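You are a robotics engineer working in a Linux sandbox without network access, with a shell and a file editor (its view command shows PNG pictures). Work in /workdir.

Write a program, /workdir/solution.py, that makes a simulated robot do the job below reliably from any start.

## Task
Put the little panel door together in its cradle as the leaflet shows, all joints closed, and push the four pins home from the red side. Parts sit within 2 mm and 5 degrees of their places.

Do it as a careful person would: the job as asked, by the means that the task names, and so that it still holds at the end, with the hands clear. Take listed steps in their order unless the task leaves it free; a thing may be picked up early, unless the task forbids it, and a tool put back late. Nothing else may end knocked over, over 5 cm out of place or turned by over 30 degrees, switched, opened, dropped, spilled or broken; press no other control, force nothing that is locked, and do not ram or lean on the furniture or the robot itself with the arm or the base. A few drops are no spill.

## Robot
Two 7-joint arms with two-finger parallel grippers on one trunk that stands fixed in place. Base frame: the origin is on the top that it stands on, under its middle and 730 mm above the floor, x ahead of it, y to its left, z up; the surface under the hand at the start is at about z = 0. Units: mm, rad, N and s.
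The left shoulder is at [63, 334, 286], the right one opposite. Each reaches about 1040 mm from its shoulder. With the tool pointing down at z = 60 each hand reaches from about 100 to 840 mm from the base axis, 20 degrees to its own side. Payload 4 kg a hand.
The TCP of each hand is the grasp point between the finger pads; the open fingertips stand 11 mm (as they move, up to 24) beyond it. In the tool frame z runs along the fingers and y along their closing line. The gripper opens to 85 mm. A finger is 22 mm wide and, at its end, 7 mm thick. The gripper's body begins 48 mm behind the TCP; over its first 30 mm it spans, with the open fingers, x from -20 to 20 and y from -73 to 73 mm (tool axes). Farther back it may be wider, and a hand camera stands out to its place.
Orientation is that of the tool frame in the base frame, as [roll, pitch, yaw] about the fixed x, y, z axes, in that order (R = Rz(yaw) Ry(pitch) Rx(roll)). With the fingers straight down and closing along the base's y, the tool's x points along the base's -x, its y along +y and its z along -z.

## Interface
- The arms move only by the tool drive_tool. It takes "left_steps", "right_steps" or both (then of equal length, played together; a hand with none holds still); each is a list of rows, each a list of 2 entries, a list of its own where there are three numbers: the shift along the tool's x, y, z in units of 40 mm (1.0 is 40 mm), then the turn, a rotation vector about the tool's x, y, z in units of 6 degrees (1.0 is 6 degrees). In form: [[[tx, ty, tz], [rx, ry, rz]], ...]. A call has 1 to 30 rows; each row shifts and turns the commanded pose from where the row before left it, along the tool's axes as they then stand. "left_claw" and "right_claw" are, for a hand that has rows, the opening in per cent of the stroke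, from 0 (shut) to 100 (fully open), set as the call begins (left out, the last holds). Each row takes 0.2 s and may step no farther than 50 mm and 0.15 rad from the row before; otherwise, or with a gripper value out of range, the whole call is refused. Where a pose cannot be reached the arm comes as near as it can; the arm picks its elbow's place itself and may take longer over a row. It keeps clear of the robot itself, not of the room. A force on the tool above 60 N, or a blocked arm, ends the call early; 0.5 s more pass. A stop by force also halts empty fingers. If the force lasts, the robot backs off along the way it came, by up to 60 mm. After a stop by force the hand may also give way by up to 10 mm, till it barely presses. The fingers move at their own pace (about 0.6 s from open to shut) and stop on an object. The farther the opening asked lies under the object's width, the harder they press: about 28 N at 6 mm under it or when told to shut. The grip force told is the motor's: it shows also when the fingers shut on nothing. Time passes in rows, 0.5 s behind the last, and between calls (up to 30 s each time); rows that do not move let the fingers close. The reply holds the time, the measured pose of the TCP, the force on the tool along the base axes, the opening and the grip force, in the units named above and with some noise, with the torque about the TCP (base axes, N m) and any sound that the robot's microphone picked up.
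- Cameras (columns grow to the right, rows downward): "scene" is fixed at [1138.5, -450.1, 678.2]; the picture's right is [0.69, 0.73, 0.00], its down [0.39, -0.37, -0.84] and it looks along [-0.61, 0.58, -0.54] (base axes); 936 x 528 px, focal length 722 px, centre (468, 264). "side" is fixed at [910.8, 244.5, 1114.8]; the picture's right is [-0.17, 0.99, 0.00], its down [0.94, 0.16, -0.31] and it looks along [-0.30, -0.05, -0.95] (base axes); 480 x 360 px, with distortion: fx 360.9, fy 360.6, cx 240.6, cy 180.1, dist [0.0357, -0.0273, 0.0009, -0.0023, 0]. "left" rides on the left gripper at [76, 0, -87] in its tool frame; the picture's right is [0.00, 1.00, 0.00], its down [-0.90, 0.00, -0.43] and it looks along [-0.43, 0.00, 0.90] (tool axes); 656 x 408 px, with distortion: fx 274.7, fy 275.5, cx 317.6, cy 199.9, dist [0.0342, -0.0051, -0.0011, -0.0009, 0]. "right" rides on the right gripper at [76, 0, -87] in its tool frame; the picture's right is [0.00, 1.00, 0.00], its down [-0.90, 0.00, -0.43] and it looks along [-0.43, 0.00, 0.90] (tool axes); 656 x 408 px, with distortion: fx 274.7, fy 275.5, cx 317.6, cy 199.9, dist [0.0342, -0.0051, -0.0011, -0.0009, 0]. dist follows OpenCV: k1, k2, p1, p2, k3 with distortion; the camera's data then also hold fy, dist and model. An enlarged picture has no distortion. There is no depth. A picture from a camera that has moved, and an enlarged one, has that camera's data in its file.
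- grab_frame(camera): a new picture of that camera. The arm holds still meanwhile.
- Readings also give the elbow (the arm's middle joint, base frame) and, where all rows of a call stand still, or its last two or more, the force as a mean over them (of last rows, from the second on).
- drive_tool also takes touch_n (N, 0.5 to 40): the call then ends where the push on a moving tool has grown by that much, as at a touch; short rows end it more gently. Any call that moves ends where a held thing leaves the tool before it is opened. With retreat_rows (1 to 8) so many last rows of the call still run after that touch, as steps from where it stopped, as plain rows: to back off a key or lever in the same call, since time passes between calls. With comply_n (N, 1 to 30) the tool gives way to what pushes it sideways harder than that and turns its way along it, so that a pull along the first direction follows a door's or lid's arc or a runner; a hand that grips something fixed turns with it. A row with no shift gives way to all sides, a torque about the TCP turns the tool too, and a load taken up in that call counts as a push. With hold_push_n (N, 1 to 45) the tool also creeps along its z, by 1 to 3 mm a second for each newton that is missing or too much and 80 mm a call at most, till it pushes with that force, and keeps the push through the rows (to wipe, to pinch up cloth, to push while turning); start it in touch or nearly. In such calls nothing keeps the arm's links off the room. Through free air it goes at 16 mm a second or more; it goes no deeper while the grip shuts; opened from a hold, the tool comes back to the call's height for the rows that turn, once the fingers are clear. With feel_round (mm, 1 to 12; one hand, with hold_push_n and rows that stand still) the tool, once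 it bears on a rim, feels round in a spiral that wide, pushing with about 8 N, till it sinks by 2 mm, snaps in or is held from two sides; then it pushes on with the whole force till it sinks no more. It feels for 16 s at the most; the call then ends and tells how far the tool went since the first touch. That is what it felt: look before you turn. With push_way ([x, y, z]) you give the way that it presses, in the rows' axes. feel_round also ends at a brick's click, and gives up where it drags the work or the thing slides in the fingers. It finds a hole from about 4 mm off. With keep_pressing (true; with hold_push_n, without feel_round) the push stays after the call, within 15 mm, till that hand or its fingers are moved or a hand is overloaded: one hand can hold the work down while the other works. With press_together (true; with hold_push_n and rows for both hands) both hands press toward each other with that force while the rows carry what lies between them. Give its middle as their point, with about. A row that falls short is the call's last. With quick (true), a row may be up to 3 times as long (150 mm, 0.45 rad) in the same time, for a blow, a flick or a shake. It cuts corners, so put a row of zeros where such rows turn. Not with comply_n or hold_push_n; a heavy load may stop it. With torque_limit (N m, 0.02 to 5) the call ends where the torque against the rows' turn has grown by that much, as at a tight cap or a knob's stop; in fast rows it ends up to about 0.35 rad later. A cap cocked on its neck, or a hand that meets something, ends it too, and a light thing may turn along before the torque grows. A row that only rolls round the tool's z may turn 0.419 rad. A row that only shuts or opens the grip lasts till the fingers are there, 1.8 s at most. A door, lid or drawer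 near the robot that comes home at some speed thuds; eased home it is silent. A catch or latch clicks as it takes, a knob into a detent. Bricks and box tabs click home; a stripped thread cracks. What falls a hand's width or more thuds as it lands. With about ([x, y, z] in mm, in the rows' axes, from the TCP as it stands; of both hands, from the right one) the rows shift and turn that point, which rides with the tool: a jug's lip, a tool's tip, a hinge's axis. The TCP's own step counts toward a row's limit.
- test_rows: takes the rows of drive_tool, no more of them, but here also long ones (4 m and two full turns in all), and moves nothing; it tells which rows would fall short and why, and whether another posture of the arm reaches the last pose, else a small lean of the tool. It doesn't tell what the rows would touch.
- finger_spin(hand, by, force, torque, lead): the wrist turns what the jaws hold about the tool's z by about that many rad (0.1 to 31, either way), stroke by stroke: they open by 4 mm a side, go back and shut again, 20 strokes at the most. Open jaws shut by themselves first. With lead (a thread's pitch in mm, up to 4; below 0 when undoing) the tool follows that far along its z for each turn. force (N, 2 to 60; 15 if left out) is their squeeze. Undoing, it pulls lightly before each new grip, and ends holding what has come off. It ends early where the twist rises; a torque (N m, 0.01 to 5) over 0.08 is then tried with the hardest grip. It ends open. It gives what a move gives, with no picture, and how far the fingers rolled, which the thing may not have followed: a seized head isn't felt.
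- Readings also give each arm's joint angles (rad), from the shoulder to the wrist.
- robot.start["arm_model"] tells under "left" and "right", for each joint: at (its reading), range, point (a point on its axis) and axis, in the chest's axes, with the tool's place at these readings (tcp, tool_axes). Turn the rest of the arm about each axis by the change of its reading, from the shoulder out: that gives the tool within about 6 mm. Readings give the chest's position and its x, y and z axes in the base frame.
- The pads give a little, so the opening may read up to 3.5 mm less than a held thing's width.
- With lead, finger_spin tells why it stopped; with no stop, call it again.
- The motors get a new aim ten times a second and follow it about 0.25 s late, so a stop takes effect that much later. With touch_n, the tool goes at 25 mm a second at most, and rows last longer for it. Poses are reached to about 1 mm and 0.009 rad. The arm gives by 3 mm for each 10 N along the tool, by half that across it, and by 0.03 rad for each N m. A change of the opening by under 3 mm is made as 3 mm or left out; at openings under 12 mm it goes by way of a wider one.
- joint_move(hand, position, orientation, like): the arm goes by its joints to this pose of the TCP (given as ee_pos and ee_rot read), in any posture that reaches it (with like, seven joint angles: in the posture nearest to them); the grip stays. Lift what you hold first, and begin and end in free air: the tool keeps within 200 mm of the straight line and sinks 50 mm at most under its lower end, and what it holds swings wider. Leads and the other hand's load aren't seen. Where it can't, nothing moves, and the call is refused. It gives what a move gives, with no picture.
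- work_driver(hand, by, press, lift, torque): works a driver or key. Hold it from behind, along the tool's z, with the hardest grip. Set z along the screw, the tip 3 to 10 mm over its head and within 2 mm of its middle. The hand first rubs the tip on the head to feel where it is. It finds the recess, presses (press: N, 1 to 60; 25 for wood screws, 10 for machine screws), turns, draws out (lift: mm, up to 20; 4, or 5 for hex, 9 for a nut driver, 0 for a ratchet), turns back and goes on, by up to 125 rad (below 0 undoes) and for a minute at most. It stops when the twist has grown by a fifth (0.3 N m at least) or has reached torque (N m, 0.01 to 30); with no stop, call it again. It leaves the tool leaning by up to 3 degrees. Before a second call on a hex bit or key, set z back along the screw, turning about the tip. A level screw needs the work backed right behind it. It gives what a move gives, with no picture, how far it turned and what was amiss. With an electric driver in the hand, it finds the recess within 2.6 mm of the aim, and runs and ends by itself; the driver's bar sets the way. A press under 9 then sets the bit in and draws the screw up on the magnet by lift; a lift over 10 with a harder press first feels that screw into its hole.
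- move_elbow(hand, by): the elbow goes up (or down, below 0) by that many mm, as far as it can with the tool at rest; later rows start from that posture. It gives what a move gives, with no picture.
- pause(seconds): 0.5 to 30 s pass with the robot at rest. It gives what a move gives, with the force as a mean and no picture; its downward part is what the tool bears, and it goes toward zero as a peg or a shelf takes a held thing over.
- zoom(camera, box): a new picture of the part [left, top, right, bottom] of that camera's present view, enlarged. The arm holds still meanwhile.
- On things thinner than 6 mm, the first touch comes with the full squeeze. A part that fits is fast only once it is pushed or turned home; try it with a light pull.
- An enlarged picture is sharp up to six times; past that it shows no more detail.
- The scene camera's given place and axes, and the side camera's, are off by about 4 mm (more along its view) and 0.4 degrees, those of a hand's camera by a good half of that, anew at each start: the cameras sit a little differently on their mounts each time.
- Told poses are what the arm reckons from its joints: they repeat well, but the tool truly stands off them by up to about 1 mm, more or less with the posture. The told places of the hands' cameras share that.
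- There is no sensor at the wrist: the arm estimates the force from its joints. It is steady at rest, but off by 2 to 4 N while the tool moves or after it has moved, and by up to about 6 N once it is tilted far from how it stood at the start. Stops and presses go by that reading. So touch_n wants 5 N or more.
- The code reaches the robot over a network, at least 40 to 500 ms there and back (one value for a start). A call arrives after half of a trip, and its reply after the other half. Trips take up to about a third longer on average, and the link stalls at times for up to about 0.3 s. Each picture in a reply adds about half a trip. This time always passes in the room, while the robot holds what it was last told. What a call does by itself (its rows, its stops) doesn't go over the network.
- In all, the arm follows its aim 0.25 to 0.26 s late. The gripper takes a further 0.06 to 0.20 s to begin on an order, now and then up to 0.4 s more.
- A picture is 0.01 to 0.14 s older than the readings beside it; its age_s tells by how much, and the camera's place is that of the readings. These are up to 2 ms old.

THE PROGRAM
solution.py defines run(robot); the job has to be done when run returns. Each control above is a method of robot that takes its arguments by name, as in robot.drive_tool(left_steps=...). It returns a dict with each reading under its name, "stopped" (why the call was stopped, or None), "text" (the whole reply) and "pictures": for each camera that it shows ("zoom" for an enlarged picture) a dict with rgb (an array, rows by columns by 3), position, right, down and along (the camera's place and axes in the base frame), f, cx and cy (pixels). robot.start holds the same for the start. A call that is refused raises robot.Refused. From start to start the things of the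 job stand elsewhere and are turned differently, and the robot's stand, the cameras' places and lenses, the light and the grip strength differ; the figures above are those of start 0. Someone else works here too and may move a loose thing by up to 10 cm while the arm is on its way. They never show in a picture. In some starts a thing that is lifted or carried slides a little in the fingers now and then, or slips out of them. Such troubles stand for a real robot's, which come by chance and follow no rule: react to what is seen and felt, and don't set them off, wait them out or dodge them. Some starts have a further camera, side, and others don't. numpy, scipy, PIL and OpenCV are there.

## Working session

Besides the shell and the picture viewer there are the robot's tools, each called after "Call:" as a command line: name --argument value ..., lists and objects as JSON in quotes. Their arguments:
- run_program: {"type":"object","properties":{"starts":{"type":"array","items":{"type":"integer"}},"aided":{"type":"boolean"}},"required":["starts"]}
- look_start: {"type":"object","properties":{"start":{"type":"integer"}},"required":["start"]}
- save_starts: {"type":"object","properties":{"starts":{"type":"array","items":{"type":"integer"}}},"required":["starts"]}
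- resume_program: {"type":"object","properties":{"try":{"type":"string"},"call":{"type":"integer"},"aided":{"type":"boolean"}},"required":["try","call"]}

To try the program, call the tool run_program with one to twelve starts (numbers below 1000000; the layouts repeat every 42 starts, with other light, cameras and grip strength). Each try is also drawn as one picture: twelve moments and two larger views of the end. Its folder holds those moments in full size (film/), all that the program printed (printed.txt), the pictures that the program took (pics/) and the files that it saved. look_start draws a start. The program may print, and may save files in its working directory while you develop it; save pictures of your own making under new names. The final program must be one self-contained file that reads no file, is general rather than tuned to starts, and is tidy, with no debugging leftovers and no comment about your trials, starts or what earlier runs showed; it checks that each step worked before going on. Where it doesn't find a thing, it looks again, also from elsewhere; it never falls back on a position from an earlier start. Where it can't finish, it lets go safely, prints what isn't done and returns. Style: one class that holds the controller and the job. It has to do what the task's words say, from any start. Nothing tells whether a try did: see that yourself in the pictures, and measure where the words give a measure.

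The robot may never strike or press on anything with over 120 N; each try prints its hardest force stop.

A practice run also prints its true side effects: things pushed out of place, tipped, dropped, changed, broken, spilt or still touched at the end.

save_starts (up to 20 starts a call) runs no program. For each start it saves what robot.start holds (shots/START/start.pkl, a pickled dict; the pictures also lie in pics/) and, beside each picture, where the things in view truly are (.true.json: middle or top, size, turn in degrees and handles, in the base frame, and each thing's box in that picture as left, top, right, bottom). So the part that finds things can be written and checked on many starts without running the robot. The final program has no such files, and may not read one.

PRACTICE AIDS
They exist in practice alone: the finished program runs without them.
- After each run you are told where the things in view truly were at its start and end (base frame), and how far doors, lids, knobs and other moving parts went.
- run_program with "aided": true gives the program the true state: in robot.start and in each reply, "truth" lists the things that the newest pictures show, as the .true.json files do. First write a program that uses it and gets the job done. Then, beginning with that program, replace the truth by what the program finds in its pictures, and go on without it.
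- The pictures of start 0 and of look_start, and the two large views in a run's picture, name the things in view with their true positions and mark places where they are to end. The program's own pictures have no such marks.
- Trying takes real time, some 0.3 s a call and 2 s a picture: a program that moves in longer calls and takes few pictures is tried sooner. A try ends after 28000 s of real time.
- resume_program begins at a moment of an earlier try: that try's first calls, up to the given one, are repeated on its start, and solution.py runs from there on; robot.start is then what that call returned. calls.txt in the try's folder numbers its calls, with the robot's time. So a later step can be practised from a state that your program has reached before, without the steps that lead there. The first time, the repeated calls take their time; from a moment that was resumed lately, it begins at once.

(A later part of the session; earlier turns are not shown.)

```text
  File "solution.py", line 2447, in fill
    failed = next((leg for leg in legs if not self.carry_out(leg)), None)
  File "solution.py", line 2447, in <genexpr>
    failed = next((leg for leg in legs if not self.carry_out(leg)), None)
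                                              ~~~~~~~~~~~~~~^^^^^
  File "solution.py", line 2420, in carry_out
    return put.aloft or (self.insert(leg) if put.place else self.set_down(leg))
                                                            ~~~~~~~~~~~~~^^^^^
  File "solution.py", line 2094, in set_down
    self.check_load(hand)
    ~~~~~~~~~~~~~~~^^^^^^
  File "solution.py", line 1933, in check_load
    self.measure(hand, part, [own] + [far] * (self.register(far, [board]) or self.registered), self.slides(hand, 4, 12))
                                     ~~~~~~^~~~~~~~~~~~~~~~~~~~~~~~~~~~~~~~~~~~~~~~~~~~~~~~~~
TypeError: can't multiply sequence by non-int of type 'numpy.bool'

start 62: the program crashed; ended at 328 s after 160 calls; force stops 0; side effects: door rail2 is still touched; picture: runs/033_start62/film.png
truly, at the start (base frame, mm): door cradle middle [581.0, 183.0, 32.0], turned 92.0 degrees; oak stile middle [550.0, -38.0, 27.0], turned 175.0 degrees; oak stile middle [544.0, -108.0, 27.0], turned 175.0 degrees; drawbore pin middle [607.0, 4.0, 26.0], turned 120.0 degrees; drawbore pin middle [462.0, -142.0, 16.0], turned 174.0 degrees; drawbore pin middle [692.0, -179.0, 16.0], turned -37.0 degrees; drawbore pin middle [561.0, -244.0, 16.0], turned 163.0 degrees; oak end rail middle [381.0, 574.0, 28.0], turned -82.0 degrees; oak centre rail middle [481.0, 394.0, 25.0], turned 161.0 degrees; oak end rail middle [426.0, 440.0, 18.0], turned -166.0 degrees; raised walnut panel middle [649.0, 528.0, 78.0], turned 98.0 degrees; raised walnut panel middle [544.0, 594.0, 78.0], turned 98.0 degrees; door leaflet middle [262.0, 165.0, 133.0], turned 89.0 degrees; stile and pin board middle [543.0, -123.0, 18.0], turned 85.0 degrees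; rail and panel board middle [545.0, 554.0, 25.0], turned 98.0 degrees
truly, at the end (base frame, mm): door cradle middle [581.0, 183.0, 32.0], turned 92.0 degrees; oak stile middle [581.0, 183.0, 57.0], turned -88.0 degrees; oak stile middle [544.0, -108.0, 27.0], turned 175.0 degrees; drawbore pin middle [607.0, 4.0, 26.0], turned 120.0 degrees; drawbore pin middle [462.0, -142.0, 16.0], turned 174.0 degrees; drawbore pin middle [692.0, -179.0, 16.0], turned -37.0 degrees; drawbore pin middle [561.0, -244.0, 16.0], turned 163.0 degrees; oak end rail middle [578.0, 299.0, 134.0], turned -88.0 degrees; oak centre rail middle [481.0, 394.0, 25.0], turned 161.0 degrees; oak end rail middle [461.0, -191.0, 95.0], turned -95.0 degrees; raised walnut panel middle [649.0, 528.0, 78.0], turned 98.0 degrees; raised walnut panel middle [544.0, 594.0, 78.0], turned 98.0 degrees; stile and pin board middle [543.0, -123.0, 18.0], turned 85.0 degrees; orange featherboard middle [316.0, -410.0, 7.0], turned -179.0 degrees; new featherboard middle [316.0, -505.0, 7.0], turned 176.0 degrees; door leaflet middle [262.0, 165.0, 133.0], turned 89.0 degrees
Traceback (most recent call last):
  File "solution.py", line 2601, in run
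    job.run()
    ~~~~~~~^^
  File "solution.py", line 2511, in run
    self.assemble()
    ~~~~~~~~~~~~~^^
  File "solution.py", line 2493, in assemble
    self.fill(step)
    ~~~~~~~~~^^^^^^
  File "solution.py", line 2447, in fill
    failed = next((leg for leg in legs if not self.carry_out(leg)), None)
  File "solution.py", line 2447, in <genexpr>
    failed = next((leg for leg in legs if not self.carry_out(leg)), None)
                                              ~~~~~~~~~~~~~~^^^^^
  File "solution.py", line 2420, in carry_out
    return put.aloft or (self.insert(leg) if put.place else self.set_down(leg))
                                                            ~~~~~~~~~~~~~^^^^^
  File "solution.py", line 2094, in set_down
    self.check_load(hand)
    ~~~~~~~~~~~~~~~^^^^^^
  File "solution.py", line 1933, in check_load
    self.measure(hand, part, [own] + [far] * (self.register(far, [board]) or self.registered), self.slides(hand, 4, 12))
                                     ~~~~~~^~~~~~~~~~~~~~~~~~~~~~~~~~~~~~~~~~~~~~~~~~~~~~~~~~
TypeError: can't multiply sequence by non-int of type 'numpy.bool'

start 63: the program crashed; ended at 337 s after 173 calls; force stops 0; side effects: door rail2 is still touched; picture: runs/033_start63/film.png
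truly, at the start (base frame, mm): door cradle middle [582.0, 177.0, 32.0], turned -91.0 degrees; oak stile middle [599.0, -33.0, 27.0], turned 178.0 degrees; oak stile middle [548.0, -127.0, 27.0], turned 176.0 degrees; drawbore pin middle [718.0, -277.0, 8.0], turned -39.0 degrees; drawbore pin middle [385.0, -173.0, 26.0], turned -146.0 degrees; drawbore pin middle [520.0, -160.0, 16.0], turned 10.0 degrees; drawbore pin middle [448.0, -82.0, 16.0], turned -125.0 degrees; oak end rail middle [594.0, 394.0, 35.0], turned -16.0 degrees; oak centre rail middle [568.0, 368.0, 18.0], turned 70.0 degrees; oak end rail middle [394.0, 431.0, 15.0], turned 175.0 degrees; raised walnut panel middle [659.0, 450.0, 78.0], turned 94.0 degrees; raised walnut panel middle [560.0, 524.0, 78.0], turned 94.0 degrees; stile and pin board middle [548.0, -142.0, 18.0], turned 86.0 degrees; rail and panel board middle [557.0, 483.0, 25.0], turned 94.0 degrees; door leaflet middle [270.0, 229.0, 133.0], turned 88.0 degrees; orange featherboard middle [316.0, -410.0, 7.0], turned -179.0 degrees
truly, at the end (base frame, mm): door cradle middle [582.0, 177.0, 32.0], turned -91.0 degrees; oak stile middle [582.0, 177.0, 57.0], turned 89.0 degrees; oak stile middle [548.0, -127.0, 27.0], turned 176.0 degrees; drawbore pin middle [718.0, -277.0, 8.0], turned -39.0 degrees; drawbore pin middle [385.0, -173.0, 26.0], turned -146.0 degrees; drawbore pin middle [520.0, -160.0, 16.0], turned 10.0 degrees; drawbore pin middle [448.0, -82.0, 16.0], turned -125.0 degrees; oak end rail middle [581.0, 60.0, 134.0], turned 89.0 degrees; oak centre rail middle [568.0, 368.0, 18.0], turned 70.0 degrees; oak end rail middle [463.0, 539.0, 100.0], turned -176.0 degrees; raised walnut panel middle [659.0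, 450.0, 78.0], turned 94.0 degrees; raised walnut panel middle [560.0, 524.0, 78.0], turned 94.0 degrees; rail and panel board middle [557.0, 483.0, 25.0], turned 94.0 degrees; black star knob middle [415.0, -605.0, 14.0], turned -90.0 degrees; door leaflet middle [270.0, 229.0, 133.0], turned 88.0 degrees; new featherboard middle [316.0, -505.0, 7.0], turned 176.0 degrees
Traceback (most recent call last):
  File "solution.py", line 2601, in run
    job.run()
    ~~~~~~~^^
  File "solution.py", line 2511, in run
    self.assemble()
    ~~~~~~~~~~~~~^^
  File "solution.py", line 2493, in assemble
    self.fill(step)
    ~~~~~~~~~^^^^^^
  File "solution.py", line 2447, in fill
    failed = next((leg for leg in legs if not self.carry_out(leg)), None)
  File "solution.py", line 2447, in <genexpr>
    failed = next((leg for leg in legs if not self.carry_out(leg)), None)
                                              ~~~~~~~~~~~~~~^^^^^
  File "solution.py", line 2420, in carry_out
    return put.aloft or (self.insert(leg) if put.place else self.set_down(leg))
                                                            ~~~~~~~~~~~~~^^^^^
  File "solution.py", line 2094, in set_down
    self.check_load(hand)
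    ~~~~~~~~~~~~~~~^^^^^^
  File "solution.py", line 1933, in check_load
    self.measure(hand, part, [own] + [far] * (self.register(far, [board]) or self.registered), self.slides(hand, 4, 12))
                                     ~~~~~~^~~~~~~~~~~~~~~~~~~~~~~~~~~~~~~~~~~~~~~~~~~~~~~~~~
TypeError: can't multiply sequence by non-int of type 'numpy.bool'

start 64: the program crashed; ended at 401 s after 174 calls; force stops 0; side effects: door rail2 is still touched; picture: runs/033_start64/film.png
truly, at the start (base frame, mm): door cradle middle [495.0, 9.0, 32.0], turned -39.0 degrees; oak stile middle [286.0, -129.0, 27.0], turned 135.0 degrees; oak stile middle [237.0, -179.0, 27.0], turned 135.0 degrees; drawbore pin middle [156.0, -279.0, 16.0], turned -102.0 degrees; drawbore pin middle [323.0, -32.0, 8.0], turned 54.0 degrees; drawbore pin middle [271.0, -277.0, 16.0], turned -169.0 degrees; drawbore pin middle [42.0, -231.0, 8.0], turned -144.0 degrees; oak end rail middle [764.0, 171.0, 18.0], turned -171.0 degrees; oak centre rail middle [708.0, 217.0, 42.0], turned -39.0 degrees; oak end rail middle [644.0, 170.0, 27.0], turned -94.0 degrees; raised walnut panel middle [679.0, 118.0, 78.0], turned 41.0 degrees; raised walnut panel middle [676.0, 242.0, 78.0], turned 41.0 degrees; stile and pin board middle [227.0, -190.0, 18.0], turned 45.0 degrees; door leaflet middle [228.0, 220.0, 133.0], turned 46.0 degrees
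truly, at the end (base frame, mm): door cradle middle [495.0, 9.0, 32.0], turned -39.0 degrees; oak stile middle [495.0, 8.0, 57.0], turned 141.0 degrees; oak stile middle [237.0, -179.0, 27.0], turned 135.0 degrees; drawbore pin middle [156.0, -279.0, 16.0], turned -102.0 degrees; drawbore pin middle [323.0, -32.0, 8.0], turned 54.0 degrees; drawbore pin middle [271.0, -277.0, 16.0], turned -169.0 degrees; drawbore pin middle [42.0, -231.0, 8.0], turned -144.0 degrees; oak end rail middle [405.0, 82.0, 134.0], turned -40.0 degrees; oak centre rail middle [716.0, 214.0, 24.0], turned -62.0 degrees; oak end rail middle [215.0, -54.0, 83.0], turned 76.0 degrees; raised walnut panel middle [674.0, 108.0, 78.0], turned 39.0 degrees; raised walnut panel middle [676.0, 231.0, 78.0], turned 39.0 degrees; stile and pin board middle [227.0, -190.0, 18.0], turned 45.0 degrees; door leaflet middle [228.0, 220.0, 133.0], turned 46.0 degrees; orange featherboard middle [-137.0, -230.0, 7.0], turned 136.0 degrees
Traceback (most recent call last):
  File "solution.py", line 2601, in run
    job.run()
    ~~~~~~~^^
  File "solution.py", line 2511, in run
    self.assemble()
    ~~~~~~~~~~~~~^^
  File "solution.py", line 2493, in assemble
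    self.fill(step)
    ~~~~~~~~~^^^^^^
  File "solution.py", line 2447, in fill
    failed = next((leg for leg in legs if not self.carry_out(leg)), None)
  File "solution.py", line 2447, in <genexpr>
    failed = next((leg for leg in legs if not self.carry_out(leg)), None)
                                              ~~~~~~~~~~~~~~^^^^^
  File "solution.py", line 2420, in carry_out
    return put.aloft or (self.insert(leg) if put.place else self.set_down(leg))
                                                            ~~~~~~~~~~~~~^^^^^
  File "solution.py", line 2094, in set_down
    self.check_load(hand)
    ~~~~~~~~~~~~~~~^^^^^^
  File "solution.py", line 1933, in check_load
    self.measure(hand, part, [own] + [far] * (self.register(far, [board]) or self.registered), self.slides(hand, 4, 12))
                                     ~~~~~~^~~~~~~~~~~~~~~~~~~~~~~~~~~~~~~~~~~~~~~~~~~~~~~~~~
TypeError: can't multiply sequence by non-int of type 'numpy.bool'

start 65: the program crashed; ended at 402 s after 195 calls; force stops 0; side effects: door rail0 is still touched; picture: runs/033_start65/film.png
truly, at the start (base frame, mm): door cradle middle [510.0, 180.0, 32.0], turned 90.0 degrees; oak stile middle [543.0, -66.0, 27.0], turned -174.0 degrees; oak stile middle [550.0, -135.0, 27.0], turned -174.0 degrees; drawbore pin middle [419.0, -33.0, 26.0], turned 95.0 degrees; drawbore pin middle [745.0, -187.0, 8.0], turned -172.0 degrees; drawbore pin middle [614.0, -180.0, 16.0], turned -151.0 degrees; drawbore pin middle [621.0, -8.0, 26.0], turned 29.0 degrees; oak end rail middle [313.0, 499.0, 9.0], turned -83.0 degrees; oak centre rail middle [617.0, 426.0, 18.0], turned 0.0 degrees; oak end rail middle [423.0, 567.0, 33.0], turned 109.0 degrees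; raised walnut panel middle [665.0, 465.0, 78.0], turned 93.0 degrees; raised walnut panel middle [566.0, 540.0, 78.0], turned 93.0 degrees; door leaflet middle [261.0, 221.0, 133.0], turned 89.0 degrees; stile and pin board middle [551.0, -150.0, 18.0], turned 96.0 degrees; rail and panel board middle [563.0, 500.0, 25.0], turned 93.0 degrees
truly, at the end (base frame, mm): door cradle middle [510.0, 180.0, 32.0], turned 90.0 degrees; oak stile middle [510.0, 180.0, 57.0], turned -90.0 degrees; oak stile middle [550.0, -135.0, 27.0], turned -174.0 degrees; drawbore pin middle [419.0, -33.0, 26.0], turned 95.0 degrees; drawbore pin middle [745.0, -187.0, 8.0], turned -172.0 degrees; drawbore pin middle [614.0, -180.0, 16.0], turned -151.0 degrees; drawbore pin middle [621.0, -8.0, 26.0], turned 29.0 degrees; oak end rail middle [556.0, 404.0, 72.0], turned 123.0 degrees; oak centre rail middle [510.0, 180.0, 134.0], turned 89.0 degrees; oak end rail middle [510.0, 63.0, 134.0], turned 89.0 degrees; raised walnut panel middle [665.0, 465.0, 78.0], turned 93.0 degrees; raised walnut panel middle [566.0, 540.0, 78.0], turned 93.0 degrees; rail and panel board middle [563.0, 500.0, 25.0], turned 93.0 degrees; door leaflet middle [261.0, 221.0, 133.0], turned 89.0 degrees; black star knob middle [415.0, -605.0, 14.0], turned -90.0 degrees; new featherboard middle [316.0, -505.0, 7.0], turned 176.0 degrees
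Traceback (most recent call last):
  File "solution.py", line 2601, in run
    job.run()
    ~~~~~~~^^
  File "solution.py", line 2511, in run
    self.assemble()
    ~~~~~~~~~~~~~^^
  File "solution.py", line 2493, in assemble
    self.fill(step)
    ~~~~~~~~~^^^^^^
  File "solution.py", line 2447, in fill
    failed = next((leg for leg in legs if not self.carry_out(leg)), None)
  File "solution.py", line 2447, in <genexpr>
    failed = next((leg for leg in legs if not self.carry_out(leg)), None)
                                              ~~~~~~~~~~~~~~^^^^^
  File "solution.py", line 2420, in carry_out
    return put.aloft or (self.insert(leg) if put.place else self.set_down(leg))
                                                            ~~~~~~~~~~~~~^^^^^
  File "solution.py", line 2094, in set_down
    self.check_load(hand)
    ~~~~~~~~~~~~~~~^^^^^^
  File "solution.py", line 1933, in check_load
    self.measure(hand, part, [own] + [far] * (self.register(far, [board]) or self.registered), self.slides(hand, 4, 12))
                                     ~~~~~~^~~~~~~~~~~~~~~~~~~~~~~~~~~~~~~~~~~~~~~~~~~~~~~~~~
TypeError: can't multiply sequence by non-int of type 'numpy.bool'

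start 66: the program ran to its end; ended at 1124 s after 630 calls; force stops 0; side effects: none; picture: runs/033_start66/film.png
truly, at the start (base frame, mm): door cradle middle [536.0, 217.0, 32.0], turned 176.0 degrees; oak stile middle [579.0, -46.0, 27.0], turned 179.0 degrees; oak stile middle [578.0, -116.0, 27.0], turned 179.0 degrees; drawbore pin middle [504.0, -268.0, 11.0], turned -147.0 degrees; drawbore pin middle [601.0, 3.0, 26.0], turned -6.0 degrees; drawbore pin middle [523.0, -81.0, 16.0], turned 61.0 degrees; drawbore pin middle [686.0, -166.0, 16.0], turned 51.0 degrees; oak end rail middle [474.0, 441.0, 44.0], turned -99.0 degrees; oak centre rail middle [544.0, 617.0, 17.0], turned 164.0 degrees; oak end rail middle [707.0, 394.0, 18.0], turned 150.0 degrees; raised walnut panel middle [663.0, 435.0, 78.0], turned 87.0 degrees; raised walnut panel middle [573.0, 520.0, 78.0], turned 87.0 degrees; door leaflet middle [256.0, 175.0, 133.0], turned 87.0 degrees; stile and pin board middle [577.0, -131.0, 18.0], turned 89.0 degrees; orange featherboard middle [316.0, -410.0, 7.0], turned -179.0 degrees; rail and panel board middle [566.0, 481.0, 25.0], turned 87.0 degrees
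truly, at the end (base frame, mm): door cradle middle [536.0, 217.0, 32.0], turned 176.0 degrees; oak stile middle [536.0, 217.0, 57.0], turned -4.0 degrees; oak stile middle [536.0, 217.0, 211.0], turned -4.0 degrees; drawbore pin middle [420.0, 237.0, 205.0], turned -6.0 degrees; drawbore pin middle [420.0, 237.0, 63.0], turned -6.0 degrees; drawbore pin middle [653.0, 220.0, 63.0], turned 176.0 degrees; drawbore pin middle [653.0, 220.0, 205.0], turned 176.0 degrees; oak end rail middle [419.0, 225.0, 134.0], turned -4.0 degrees; oak centre rail middle [536.0, 217.0, 134.0], turned -4.0 degrees; oak end rail middle [653.0, 209.0, 134.0], turned 176.0 degrees; raised walnut panel middle [478.0, 221.0, 134.0], turned 176.0 degrees; raised walnut panel middle [595.0, 213.0, 134.0], turned 176.0 degrees; black star knob middle [415.0, -605.0, 14.0], turned -90.0 degrees; new featherboard middle [316.0, -505.0, 7.0], turned 176.0 degrees
The door is assembled and pinned.
```

```bash
cd /workdir && grep -n '\] \* ' dev/[a-h]_*.py | grep -v '\]\] \* \|\[[0-9:, .a-z+-]*\] \* ' ; echo; grep -n ')\] \* \|\[[a-z]*\] \* (' dev/[a-h]_*.py; echo; cat dev/sm.sh; grep -v '^[0-9]*   ' runs/033_start50/log.txt | cut -c1-230 | head -70
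```

```text
dev/b_shapes.py:49:    cross = (np.abs(t[:, v, None] * R[:, u] - t[:, u, None] * R[:, v]) - a[:, u, None] * S[:, v]
dev/b_shapes.py:50:             - a[:, v, None] * S[:, u] - b[:, None, u] * S[:, :, v] - b[:, None, v] * S[:, :, u])
dev/b_shapes.py:128:    angle = np.arange(corners)[:, None] * 2 * np.pi / corners
dev/c_vision.py:113:    grid = (line.uv[:, None, None] + line.across[:, None, None] * offsets[:, None, None]
dev/c_vision.py:114:            + line.run[:, None, None] * np.linspace(-0.4, 0.4, 5)[:, None]).astype(np.float32)
dev/d_find.py:39:    return edge_maps(view, blur)[(direction, *pixels(view, uv))] * in_frame(view, uv)
dev/d_find.py:57:    along = ends[:, :1] + np.linspace(0.1, 0.9, 7)[:, None] * run[:, None]
dev/d_find.py:58:    side = 3 * unit(run)[:, None, ::-1] * (-1, 1)
dev/d_find.py:84:        agree = colour_maps(view)[(form.spot_colours[s], *pixels(view, spots))] * in_frame(view, spots)
dev/d_find.py:165:    points = lines[:, :1] + np.linspace(0.05, 0.95, 9)[:, None] * (lines[:, 1:] - lines[:, :1])
dev/d_find.py:197:    poses = np.concatenate([np.zeros((0, 4, 4, 4))] + [shifted(T, np.arange(-s, s, 4)[:, None, None] * w)
dev/d_find.py:252:        tone, sure = tones_on(part, view, screens, face + along[:, None] + across[:, None] * Y, unit(face))
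dev/d_find.py:275:        along = np.r_[-100:-18:6, 20:101:6][:, None] * X
dev/d_find.py:279:        signs = [groove_sign(part, views, screens, s * 18 * X, np.r_[-52:53:4][:, None] * Z) for s in (1, -1)]
dev/d_find.py:367:    turns = np.concatenate([frame(turn(yaw[:, None] * Z) @ (np.cos(tip) * X + np.sin(tip) * Z), Z) for tip in (0, 0.3)]
dev/d_grasp.py:86:    pad = np.r_[pad, pad[-1] @ pose(p=np.linspace(0, 37 - bite, 5)[1:, None] * Z)]
dev/e_motion.py:127:        return np.maximum(np.linalg.norm(points[..., :2] - start - along[..., None] * (end - start), axis=-1) - 120, 0)
dev/e_motion.py:163:                way = forward(arm, nodes[:, None] + np.linspace(0.1, 0.9, 5)[:, None, None, None] * legs)[0][..., :3, 3]
dev/e_motion.py:231:        half = size / 2 * np.clip(2 * lens["f"] * radius / depth / size[1], 1 / 6, 1)
dev/e_motion.py:232:        middle = np.clip(lens["f"] * p[:2] / depth + (lens["cx"], lens["cy"]), half, size - half)
dev/g_plan.py:19:        way = placed(shifted(stop.T, np.linspace(0, 0.7, 3)[:, None] * stop.out), SHAPES[place.kind].boxes)
dev/g_plan.py:92:            gaps = clearance(placed(shifted(part.T, rise[:, None] * way), part.shape.boxes), fixed)
dev/g_plan.py:143:                            placed(second.take.tool @ pose(p=-np.arange(0, BACK + 1, 50)[:, None] * Z),
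dev/h_job.py:83:        views = [self.shoot(hand, at, 75)] + [self.overview(at, 120)] * self.registered
dev/h_job.py:105:        ends = np.array([-1, 1])[:, None] * size * (size == size.max())
dev/h_job.py:108:        return proud, np.linalg.norm(off - proud[:, None] * unit(stop.out), axis=1)
dev/h_job.py:137:        fixed, way = self.obstacles(hand, part), T @ pose(p=-np.arange(0, 70, 15)[:, None] * Z)
dev/h_job.py:410:        angle = np.arange(1, 19)[:, None] * 45 * DEG

dev/d_find.py:39:    return edge_maps(view, blur)[(direction, *pixels(view, uv))] * in_frame(view, uv)
dev/d_find.py:84:        agree = colour_maps(view)[(form.spot_colours[s], *pixels(view, spots))] * in_frame(view, spots)
dev/d_find.py:156:        ends = eye + a[i] * ((normals[j] @ base)[:, None] / np.where(np.abs(rate) < 1e-6, 1e-6, rate))[..., None]
dev/f_survey.py:119:            lack = self.missing()[name] * (name in families)
dev/h_job.py:55:        self.measure(hand, part, [own] + [far] * (self.register(far, [board]) or self.registered), self.slides(hand, 4, 12))
dev/h_job.py:83:        views = [self.shoot(hand, at, 75)] + [self.overview(at, 120)] * self.registered

#!/bin/bash
# summary of a batch: sm.sh RUNNUMBER
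for d in /workdir/runs/$1_start*; do echo "== $(basename $d) $(tail -1 $d/printed.txt | cut -c1-150)"; grep -E "${2:-FAILED|SLIPPED|RETRY|TRUTH-OFF|STOPPED|gone|search|door found|PRESS|DRAG}" $d/log.txt | cut -c1-${3:-130} | head -${4:-14}; done
9 cradle left 0.77 12.05
9 leaflet left 0.72 12.60
9 rail board left 0.68 8.71
14 stile board right 0.82 10.14
20 calibrated right (0.83 0.47) [1.3 0.9 0.9]
32 found stile [288.0 -16.1 25.9] 0.84 944.59 0.62
32 identify stile [288.0 -16.1 25.9] [-0.0 -0.0 1.0] 1.84 6
32 found stile [311.5 -112.4 26.3] 0.87 568.43 0.70
32 identify stile [311.5 -112.4 26.3] [-0.0 -0.0 -1.0] 1.84 6
32 found pin [371.1 -215.7 15.6] 0.77 107.08 0.69
32 found pin [323.2 -301.4 15.3] 0.77 105.05 0.65
32 found pin [392.0 -130.7 15.8] 0.75 110.47 0.65
32 found pin [105.3 -88.5 8.6] 0.72 71.02 0.58
39 calibrated left (0.86 0.53) [1.4 0.7 -1.9]
51 panel 0.77 556.55 0.93
51 panel 0.78 574.68 0.95
51 found panel [776.4 323.4 76.9] 0.77 556.55 0.93
51 found panel [798.9 201.5 77.0] 0.78 574.68 0.95
51 found centre rail [610.8 361.6 17.6] 0.82 511.97 0.56
51 identify centre rail [610.8 361.6 17.6] [0.8 0.6 0.0] 0.00 0
53 identify end rail [611.2 360.9 16.9] [0.8 0.6 0.0] 0.53 1
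56 identify end rail [610.8 361.3 18.2] [0.8 0.6 -0.0] 1.23 2
56 found end rail [847.8 347.1 18.1] 0.81 430.40 0.61
56 identify centre rail [847.8 347.1 18.1] [0.2 1.0 0.0] 0.00 0
59 identify centre rail [848.0 347.5 17.8] [0.2 1.0 0.0] 0.00 1
59 identify centre rail [848.0 347.5 17.8] [0.2 1.0 0.0] 0.00 1
62 identify end rail [847.9 347.4 17.6] [0.2 1.0 0.0] 0.49 2
62 identify end rail [847.9 347.4 17.6] [0.2 1.0 0.0] 0.49 2
65 identify end rail [847.8 347.5 17.7] [0.2 1.0 0.0] 0.92 3
65 identify end rail [847.8 347.5 17.7] [0.2 1.0 0.0] 0.92 3
65 found centre rail [699.0 220.5 17.9] 0.82 518.94 0.71
65 identify centre rail [699.0 220.5 17.9] [0.9 0.3 0.0] 0.00 0
68 identify centre rail [699.4 218.8 16.5] [0.9 0.3 0.0] 0.92 1
71 identify centre rail [699.1 220.0 17.8] [0.9 0.3 -0.0] 2.45 2
71 CHECKPOINT survey 173.60
71 PLAN bottom stile ((left bottom stile [1.8 0.0 2.8] 18 [0.0 0.0 -1.0] [-0.0 0.0 -1.0])) 0.80 173.60
74 hover stile [-0.8 0.9 0.6][0.0 0.0 0.1] 0.91 219.41 0.09
77 hover stile [0.2 0.1 0.6][-0.1 -0.1 -0.0] 0.94 217.19 -0.01
82 closed [-0.6 0.3 1.2][0.1 -0.3 -0.1] 17.90 [-0.1 0.1 0.4]
102 RESULT bottom stile 0.80 0.23 ([-0.2 -0.2] [0.5 0.5]) st[0,0,57]/0
102 CHECKPOINT bottom stile 217.30
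102 PLAN centre rail ((left second end rail [0.3 1.3 0.4] 36.00 [-0.2 -0.2 -1.0] [1.0 0.1 -0.3])) 0.80 217.30
105 hover end rail [-0.1 -0.1 -0.9][-0.0 -0.1 -0.0] 0.94 117.57 0.80
108 hover end rail [0.3 -0.2 -0.4][-0.0 -0.1 -0.0] 0.94 117.65 0.80
113 closed [-0.0 1.0 0.5][0.0 -0.1 -0.2] 36.00 [0.7 -0.1 2.4]
133 RESULT second end rail 0.89 0.13 ([0.1 0.1] [0.2 0.1]) st[0,-1,57]/0 ra[117,-2,134]/0
133 identify centre rail [541.0 -16.4 134.9] [0.0 -0.0 1.0] 0.00 0
136 identify end rail [540.5 -17.6 133.2] [-0.0 0.0 1.0] 0.10 1
140 identify end rail [540.5 -17.5 133.3] [-0.0 0.0 1.0] 1.02 2
143 identify end rail [540.4 -17.4 133.4] [-0.0 -0.0 1.0] 1.51 3
143 CHECKPOINT centre rail 294.90
143 PLAN centre rail ((right centre rail [0.7 1.2 0.0] 36.00 [0.5 0.2 -0.9] [0.8 0.1 -0.5])) 0.80 294.90
148 hover centre rail [0.3 -0.7 0.1][-0.1 -0.3 -0.0] 0.94 104.74 0.89
151 hover centre rail [0.0 0.1 -0.2][0.1 -0.1 0.0] 0.94 105.20 0.87
156 closed [0.2 -0.0 -0.7][0.1 0.2 -0.1] 36.00 [-1.8 -4.3 -0.1]
176 RESULT centre rail 0.83 0.15 ([0.1 0.1] [0.9 0.2]) st[0,-1,57]/0 ra[1,-1,134]/0 ra[117,-1,134]/0
176 identify centre rail [522.1 97.9 133.5] [-0.0 -0.0 1.0] 0.00 0
180 identify centre rail [522.0 99.2 132.1] [-0.0 0.0 1.0] 0.12 1
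183 identify centre rail [522.8 97.6 133.2] [-0.0 0.0 1.0] 0.62 2
185 identify centre rail [522.8 97.7 133.4] [0.0 -0.0 1.0] 1.11 3
188 identify centre rail [522.9 98.0 133.4] [-0.0 -0.0 1.0] 2.17 4
188 CHECKPOINT centre rail 374.00
188 search left [847.8 347.5 0.0] Counter({'rail': 1})
189 TRUTH-OFF oak end rail [848.0 346.0 18.0] 168.00 90 425.63
198 found end rail [848.0 347.4 17.9] 0.86 361.21 0.67
198 identify centre rail [848.0 347.4 17.9] [0.2 1.0 0.0] 0.00 0
201 identify end rail [848.2 347.0 17.3] [0.2 1.0 0.0] 0.00 1
201 identify end rail [848.2 347.0 17.3] [0.2 1.0 0.0] 0.00 1
204 identify end rail [848.9 347.3 16.5] [0.2 1.0 0.0] 0.43 2
204 identify end rail [848.9 347.3 16.5] [0.2 1.0 0.0] 0.43 2
```

View /workdir/runs/033_start50/film.png

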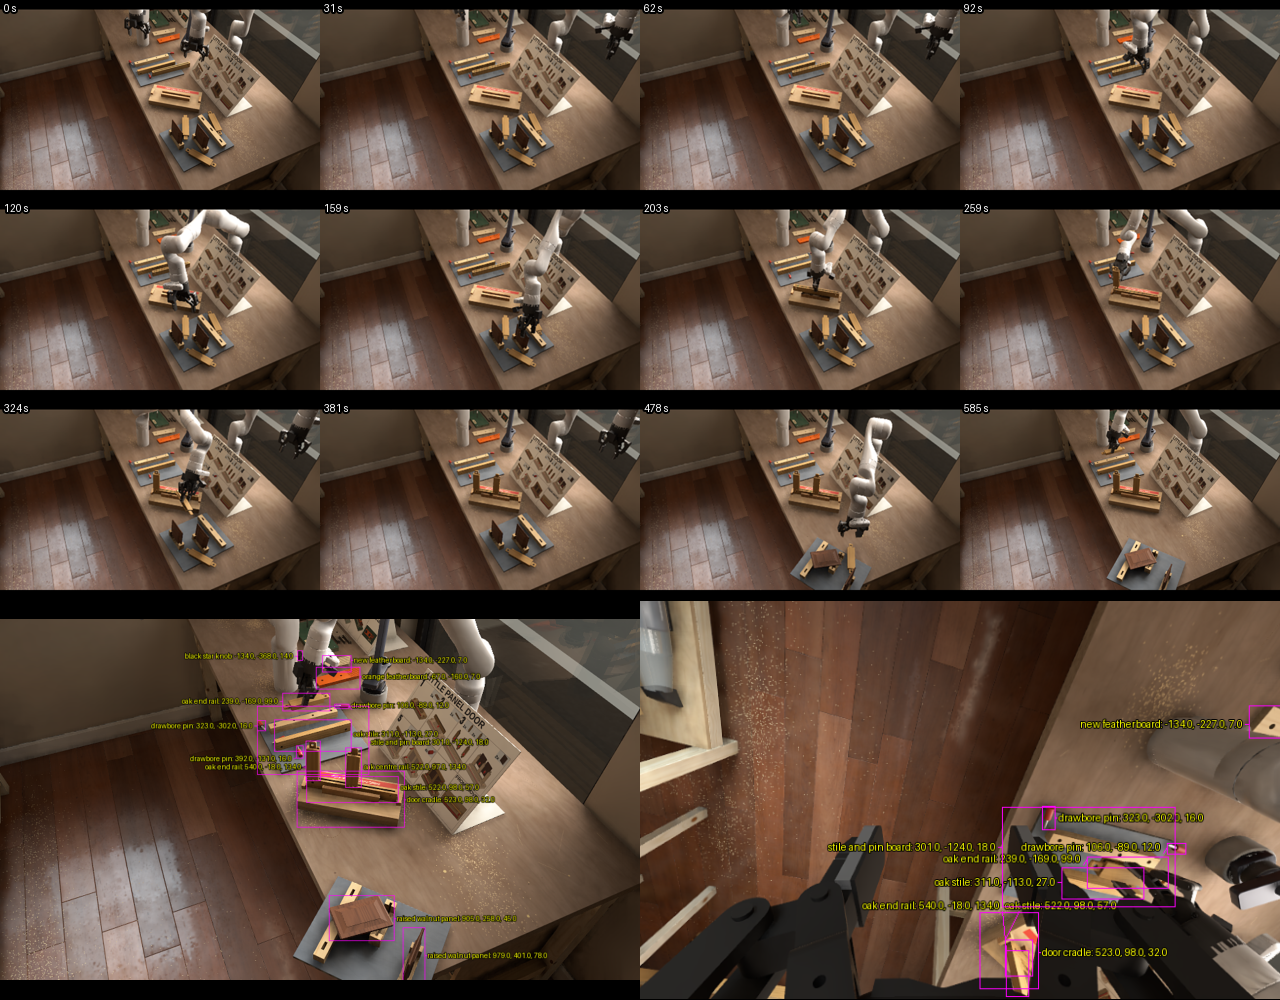

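```bash
cd /workdir && awk '$1>=204' runs/033_start50/log.txt | grep -v identify | cut -c1-230 | head -70; sed -n 205,250p runs/033_start50/calls.txt | cut -c1-200; ls runs/033_start50/s_*
```

```text
207 PLAN first end rail () -1.50 422.30
207 CHECKPOINT first end rail 422.30
207 DRAG end rail [848.7 347.3 25.5] [-22.5 39.0 0.0] 0.00 -7.30
209 REFUSED joint_move it found no way there; nothing moved
209 refused left [-0.1 0.8 -0.3 1.4 1.0 0.5 1.2] [-0.3 1.1 -0.4 0.4 -0.4 1.1 -0.2] [782.5 348.9 141.2] [900.8 348.0 289.9]
210 TRUTH-OFF oak end rail [843.0 433.0 18.0] -96.00 90 85.87
210 TRUTH-OFF raised walnut panel [993.0 399.0 78.0] 146.00 0 229.39
210 TRUTH-OFF raised walnut panel [875.0 362.0 90.0] 146.00 2 106.66
211 TRUTH-OFF oak end rail [836.0 403.0 18.0] -76.00 90 57.12
211 TRUTH-OFF raised walnut panel [989.0 423.0 78.0] 166.00 0 234.75
211 TRUTH-OFF raised walnut panel [952.0 305.0 233.0] -164.00 45 235.63
212 TRUTH-OFF oak end rail [835.0 391.0 18.0] -75.00 90 45.80
212 TRUTH-OFF raised walnut panel [988.0 413.0 78.0] 168.00 0 229.76
212 TRUTH-OFF raised walnut panel [889.0 305.0 63.0] -163.00 66 114.90
213 TRUTH-OFF raised walnut panel [988.0 413.0 77.0] 168.00 0 229.76
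213 TRUTH-OFF raised walnut panel [896.0 281.0 45.0] -149.00 91 129.56
213     advance False 37.07 [-0.5 -1.1 2.9] 0.00
215 TRUTH-OFF oak end rail [833.0 396.0 18.0] -75.00 90 51.16
215   dragged None [-25.0 44.7 2.9] [1.8 -2.2 4.8]
217 TRUTH-OFF raised walnut panel [987.0 413.0 78.0] 168.00 0 228.84
217 search left [826.2 386.3 0.0] Counter({'rail': 1})
226 board found [[ -0.98  -0.21   0.   927.09]
 [  0.21  -0.98  -0.   324.64]
 [  0.    -0.     1.    -0.75]
 [  0.     0.     0.     1.  ]] 13.21
226 gone panel [776.4 323.4 76.9]
226 gone panel [798.9 201.5 77.0]
226 panel 0.17 336.64 -0.03
226 panel 0.17 238.01 0.43
226 found panel [895.6 282.3 44.3] 0.73 399.09 0.95
226 found panel [895.6 282.3 44.3] 0.73 391.85 0.95
226 found end rail [832.4 396.7 17.5] 0.84 363.68 0.73
232 PLAN first end rail () -1.50 481.60
232 CHECKPOINT first end rail 481.60
232 PLAN first end rail ((left None [1.3 0.9 0.7] 36.00 [0.2 0.1 -1.0] [0.2 -0.2 -1.0]) (right first end rail [0.0 1.5 0.0] 36.00 [-0.6 0.6 -0.5] [0.5 0.1 -0.9])) 0.80 481.60
235 hover end rail [-0.0 -0.1 -0.7][0.2 -0.5 -0.0] 0.95 114.44 0.80
237     advance True 0.14 [-0.3 -0.9 1.6] 59.20
238 hover end rail [-0.2 -0.1 -0.0][-0.0 0.1 -0.0] 0.94 113.02 0.75
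239     advance False 23.67 [-0.1 1.0 2.6] 59.20
239 closed [-5.3 -0.4 23.1][-0.0 -0.3 -0.1] 59.20 [-0.1 1.0 2.6]
240 TRUTH-OFF oak end rail [830.0 383.0 18.0] -72.00 90 13.49
240 TRUTH-OFF raised walnut panel [984.0 408.0 77.0] 171.00 0 157.12
240 TRUTH-OFF raised walnut panel [899.0 272.0 45.0] -146.00 91 10.86
241 TRUTH-OFF raised walnut panel [984.0 408.0 78.0] 171.00 0 157.33
241 FAILED end rail
241 CHECKPOINT first end rail 497.10
241 PLAN first end rail ((left None [1.3 2.1 0.7] 36.00 [0.3 0.1 -1.0] [0.2 -0.2 -1.0]) (right first end rail [0.0 1.5 0.0] 36.00 [-0.6 0.6 -0.5] [0.5 0.1 -0.9])) 0.80 497.10
244 hover end rail [-2.1 -12.0 -0.1][-0.2 0.2 2.8] 0.92 159.62 0.85
246     advance True 0.74 [-0.1 -0.2 0.6] 59.20
247 hover end rail [0.4 -0.2 -0.2][0.0 0.1 -0.0] 0.92 130.41 0.84
251     advance False 23.76 [0.8 0.1 1.3] 59.20
251 closed [-4.7 -0.6 23.3][-0.1 -0.2 0.0] 59.20 [0.8 0.1 1.3]
252 TRUTH-OFF oak end rail [828.0 372.0 18.0] -70.00 90 12.36
252 TRUTH-OFF raised walnut panel [981.0 404.0 78.0] 173.00 0 152.46
252 TRUTH-OFF raised walnut panel [902.0 264.0 45.0] -143.00 91 19.39
253 FAILED end rail
253 CHECKPOINT first end rail 522.40
253 PLAN first end rail ((left None [1.3 5.0 0.7] 36.00 [0.2 0.1 -1.0] [0.2 -0.2 -1.0]) (right first end rail [0.0 1.5 0.0] 36.00 [-0.6 0.6 -0.5] [0.5 0.1 -0.9])) 0.80 522.40
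256 hover end rail [-2.3 -11.7 0.3][0.1 -0.2 2.7] 0.95 115.77 0.80
258     advance True 1.09 [0.2 -0.7 2.4] 53.10
259 hover end rail [0.0 0.0 -0.3][0.1 -0.2 0.0] 0.95 114.49 0.76
263     advance False 24.76 [0.7 -0.8 2.8] 53.10
263 closed [-4.9 -1.8 24.2][-0.0 -0.2 -0.2] 53.10 [0.7 -0.8 2.8]
264 TRUTH-OFF oak end rail [828.0 363.0 18.0] -68.00 90 9.41
264 TRUTH-OFF raised walnut panel [979.0 401.0 78.0] 175.00 0 148.94
264 TRUTH-OFF raised walnut panel [905.0 258.0 45.0] -141.00 91 26.06
265 FAILED end rail
265 CHECKPOINT first end rail 547.50
265 PLAN first end rail ((left None [1.3 1.7 0.7] 36.00 [0.2 0.1 -1.0] [0.2 -0.2 -1.0]) (right first end rail [0.0 1.5 0.0] 36.00 [-0.6 0.6 -0.5] [0.5 0.1 -0.9])) 0.80 547.50
268 hover end rail [-0.2 -8.8 0.0][-0.1 0.2 2.1] 0.92 141.34 0.82
205 416.7 s joint_move
206 422.3 s joint_move
207 422.5 s zoom
208 427.8 s drive_tool
209 431.7 s joint_move
210 435.5 s joint_move
211 436.7 s joint_move
212 440.3 s drive_tool
213 440.4 s zoom
214 444.3 s drive_tool
215 444.5 s zoom
216 446.4 s drive_tool
217 448.0 s drive_tool
218 449.6 s joint_move
219 451.1 s joint_move
220 451.2 s zoom
221 452.6 s joint_move
222 457.2 s joint_move
223 457.4 s zoom
224 462.3 s joint_move
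225 462.4 s zoom
226 474.6 s joint_move
227 474.8 s zoom
228 477.8 s joint_move
229 480.6 s joint_move
230 481.6 s joint_move
231 481.7 s zoom
232 485.6 s joint_move
233 486.6 s drive_tool
234 486.7 s zoom
235 487.9 s drive_tool
236 490.9 s drive_tool
237 491.1 s zoom
238 493.6 s drive_tool
239 494.7 s drive_tool
240 497.1 s drive_tool
241 508.7 s joint_move
242 509.5 s drive_tool
243 509.7 s zoom
244 511.1 s drive_tool
245 514.1 s drive_tool
246 514.3 s zoom
247 515.2 s drive_tool
248 516.0 s drive_tool
249 516.9 s drive_tool
250 519.3 s drive_tool
runs/033_start50/s_213_drag.jpg
runs/033_start50/s_215_drag.jpg
```

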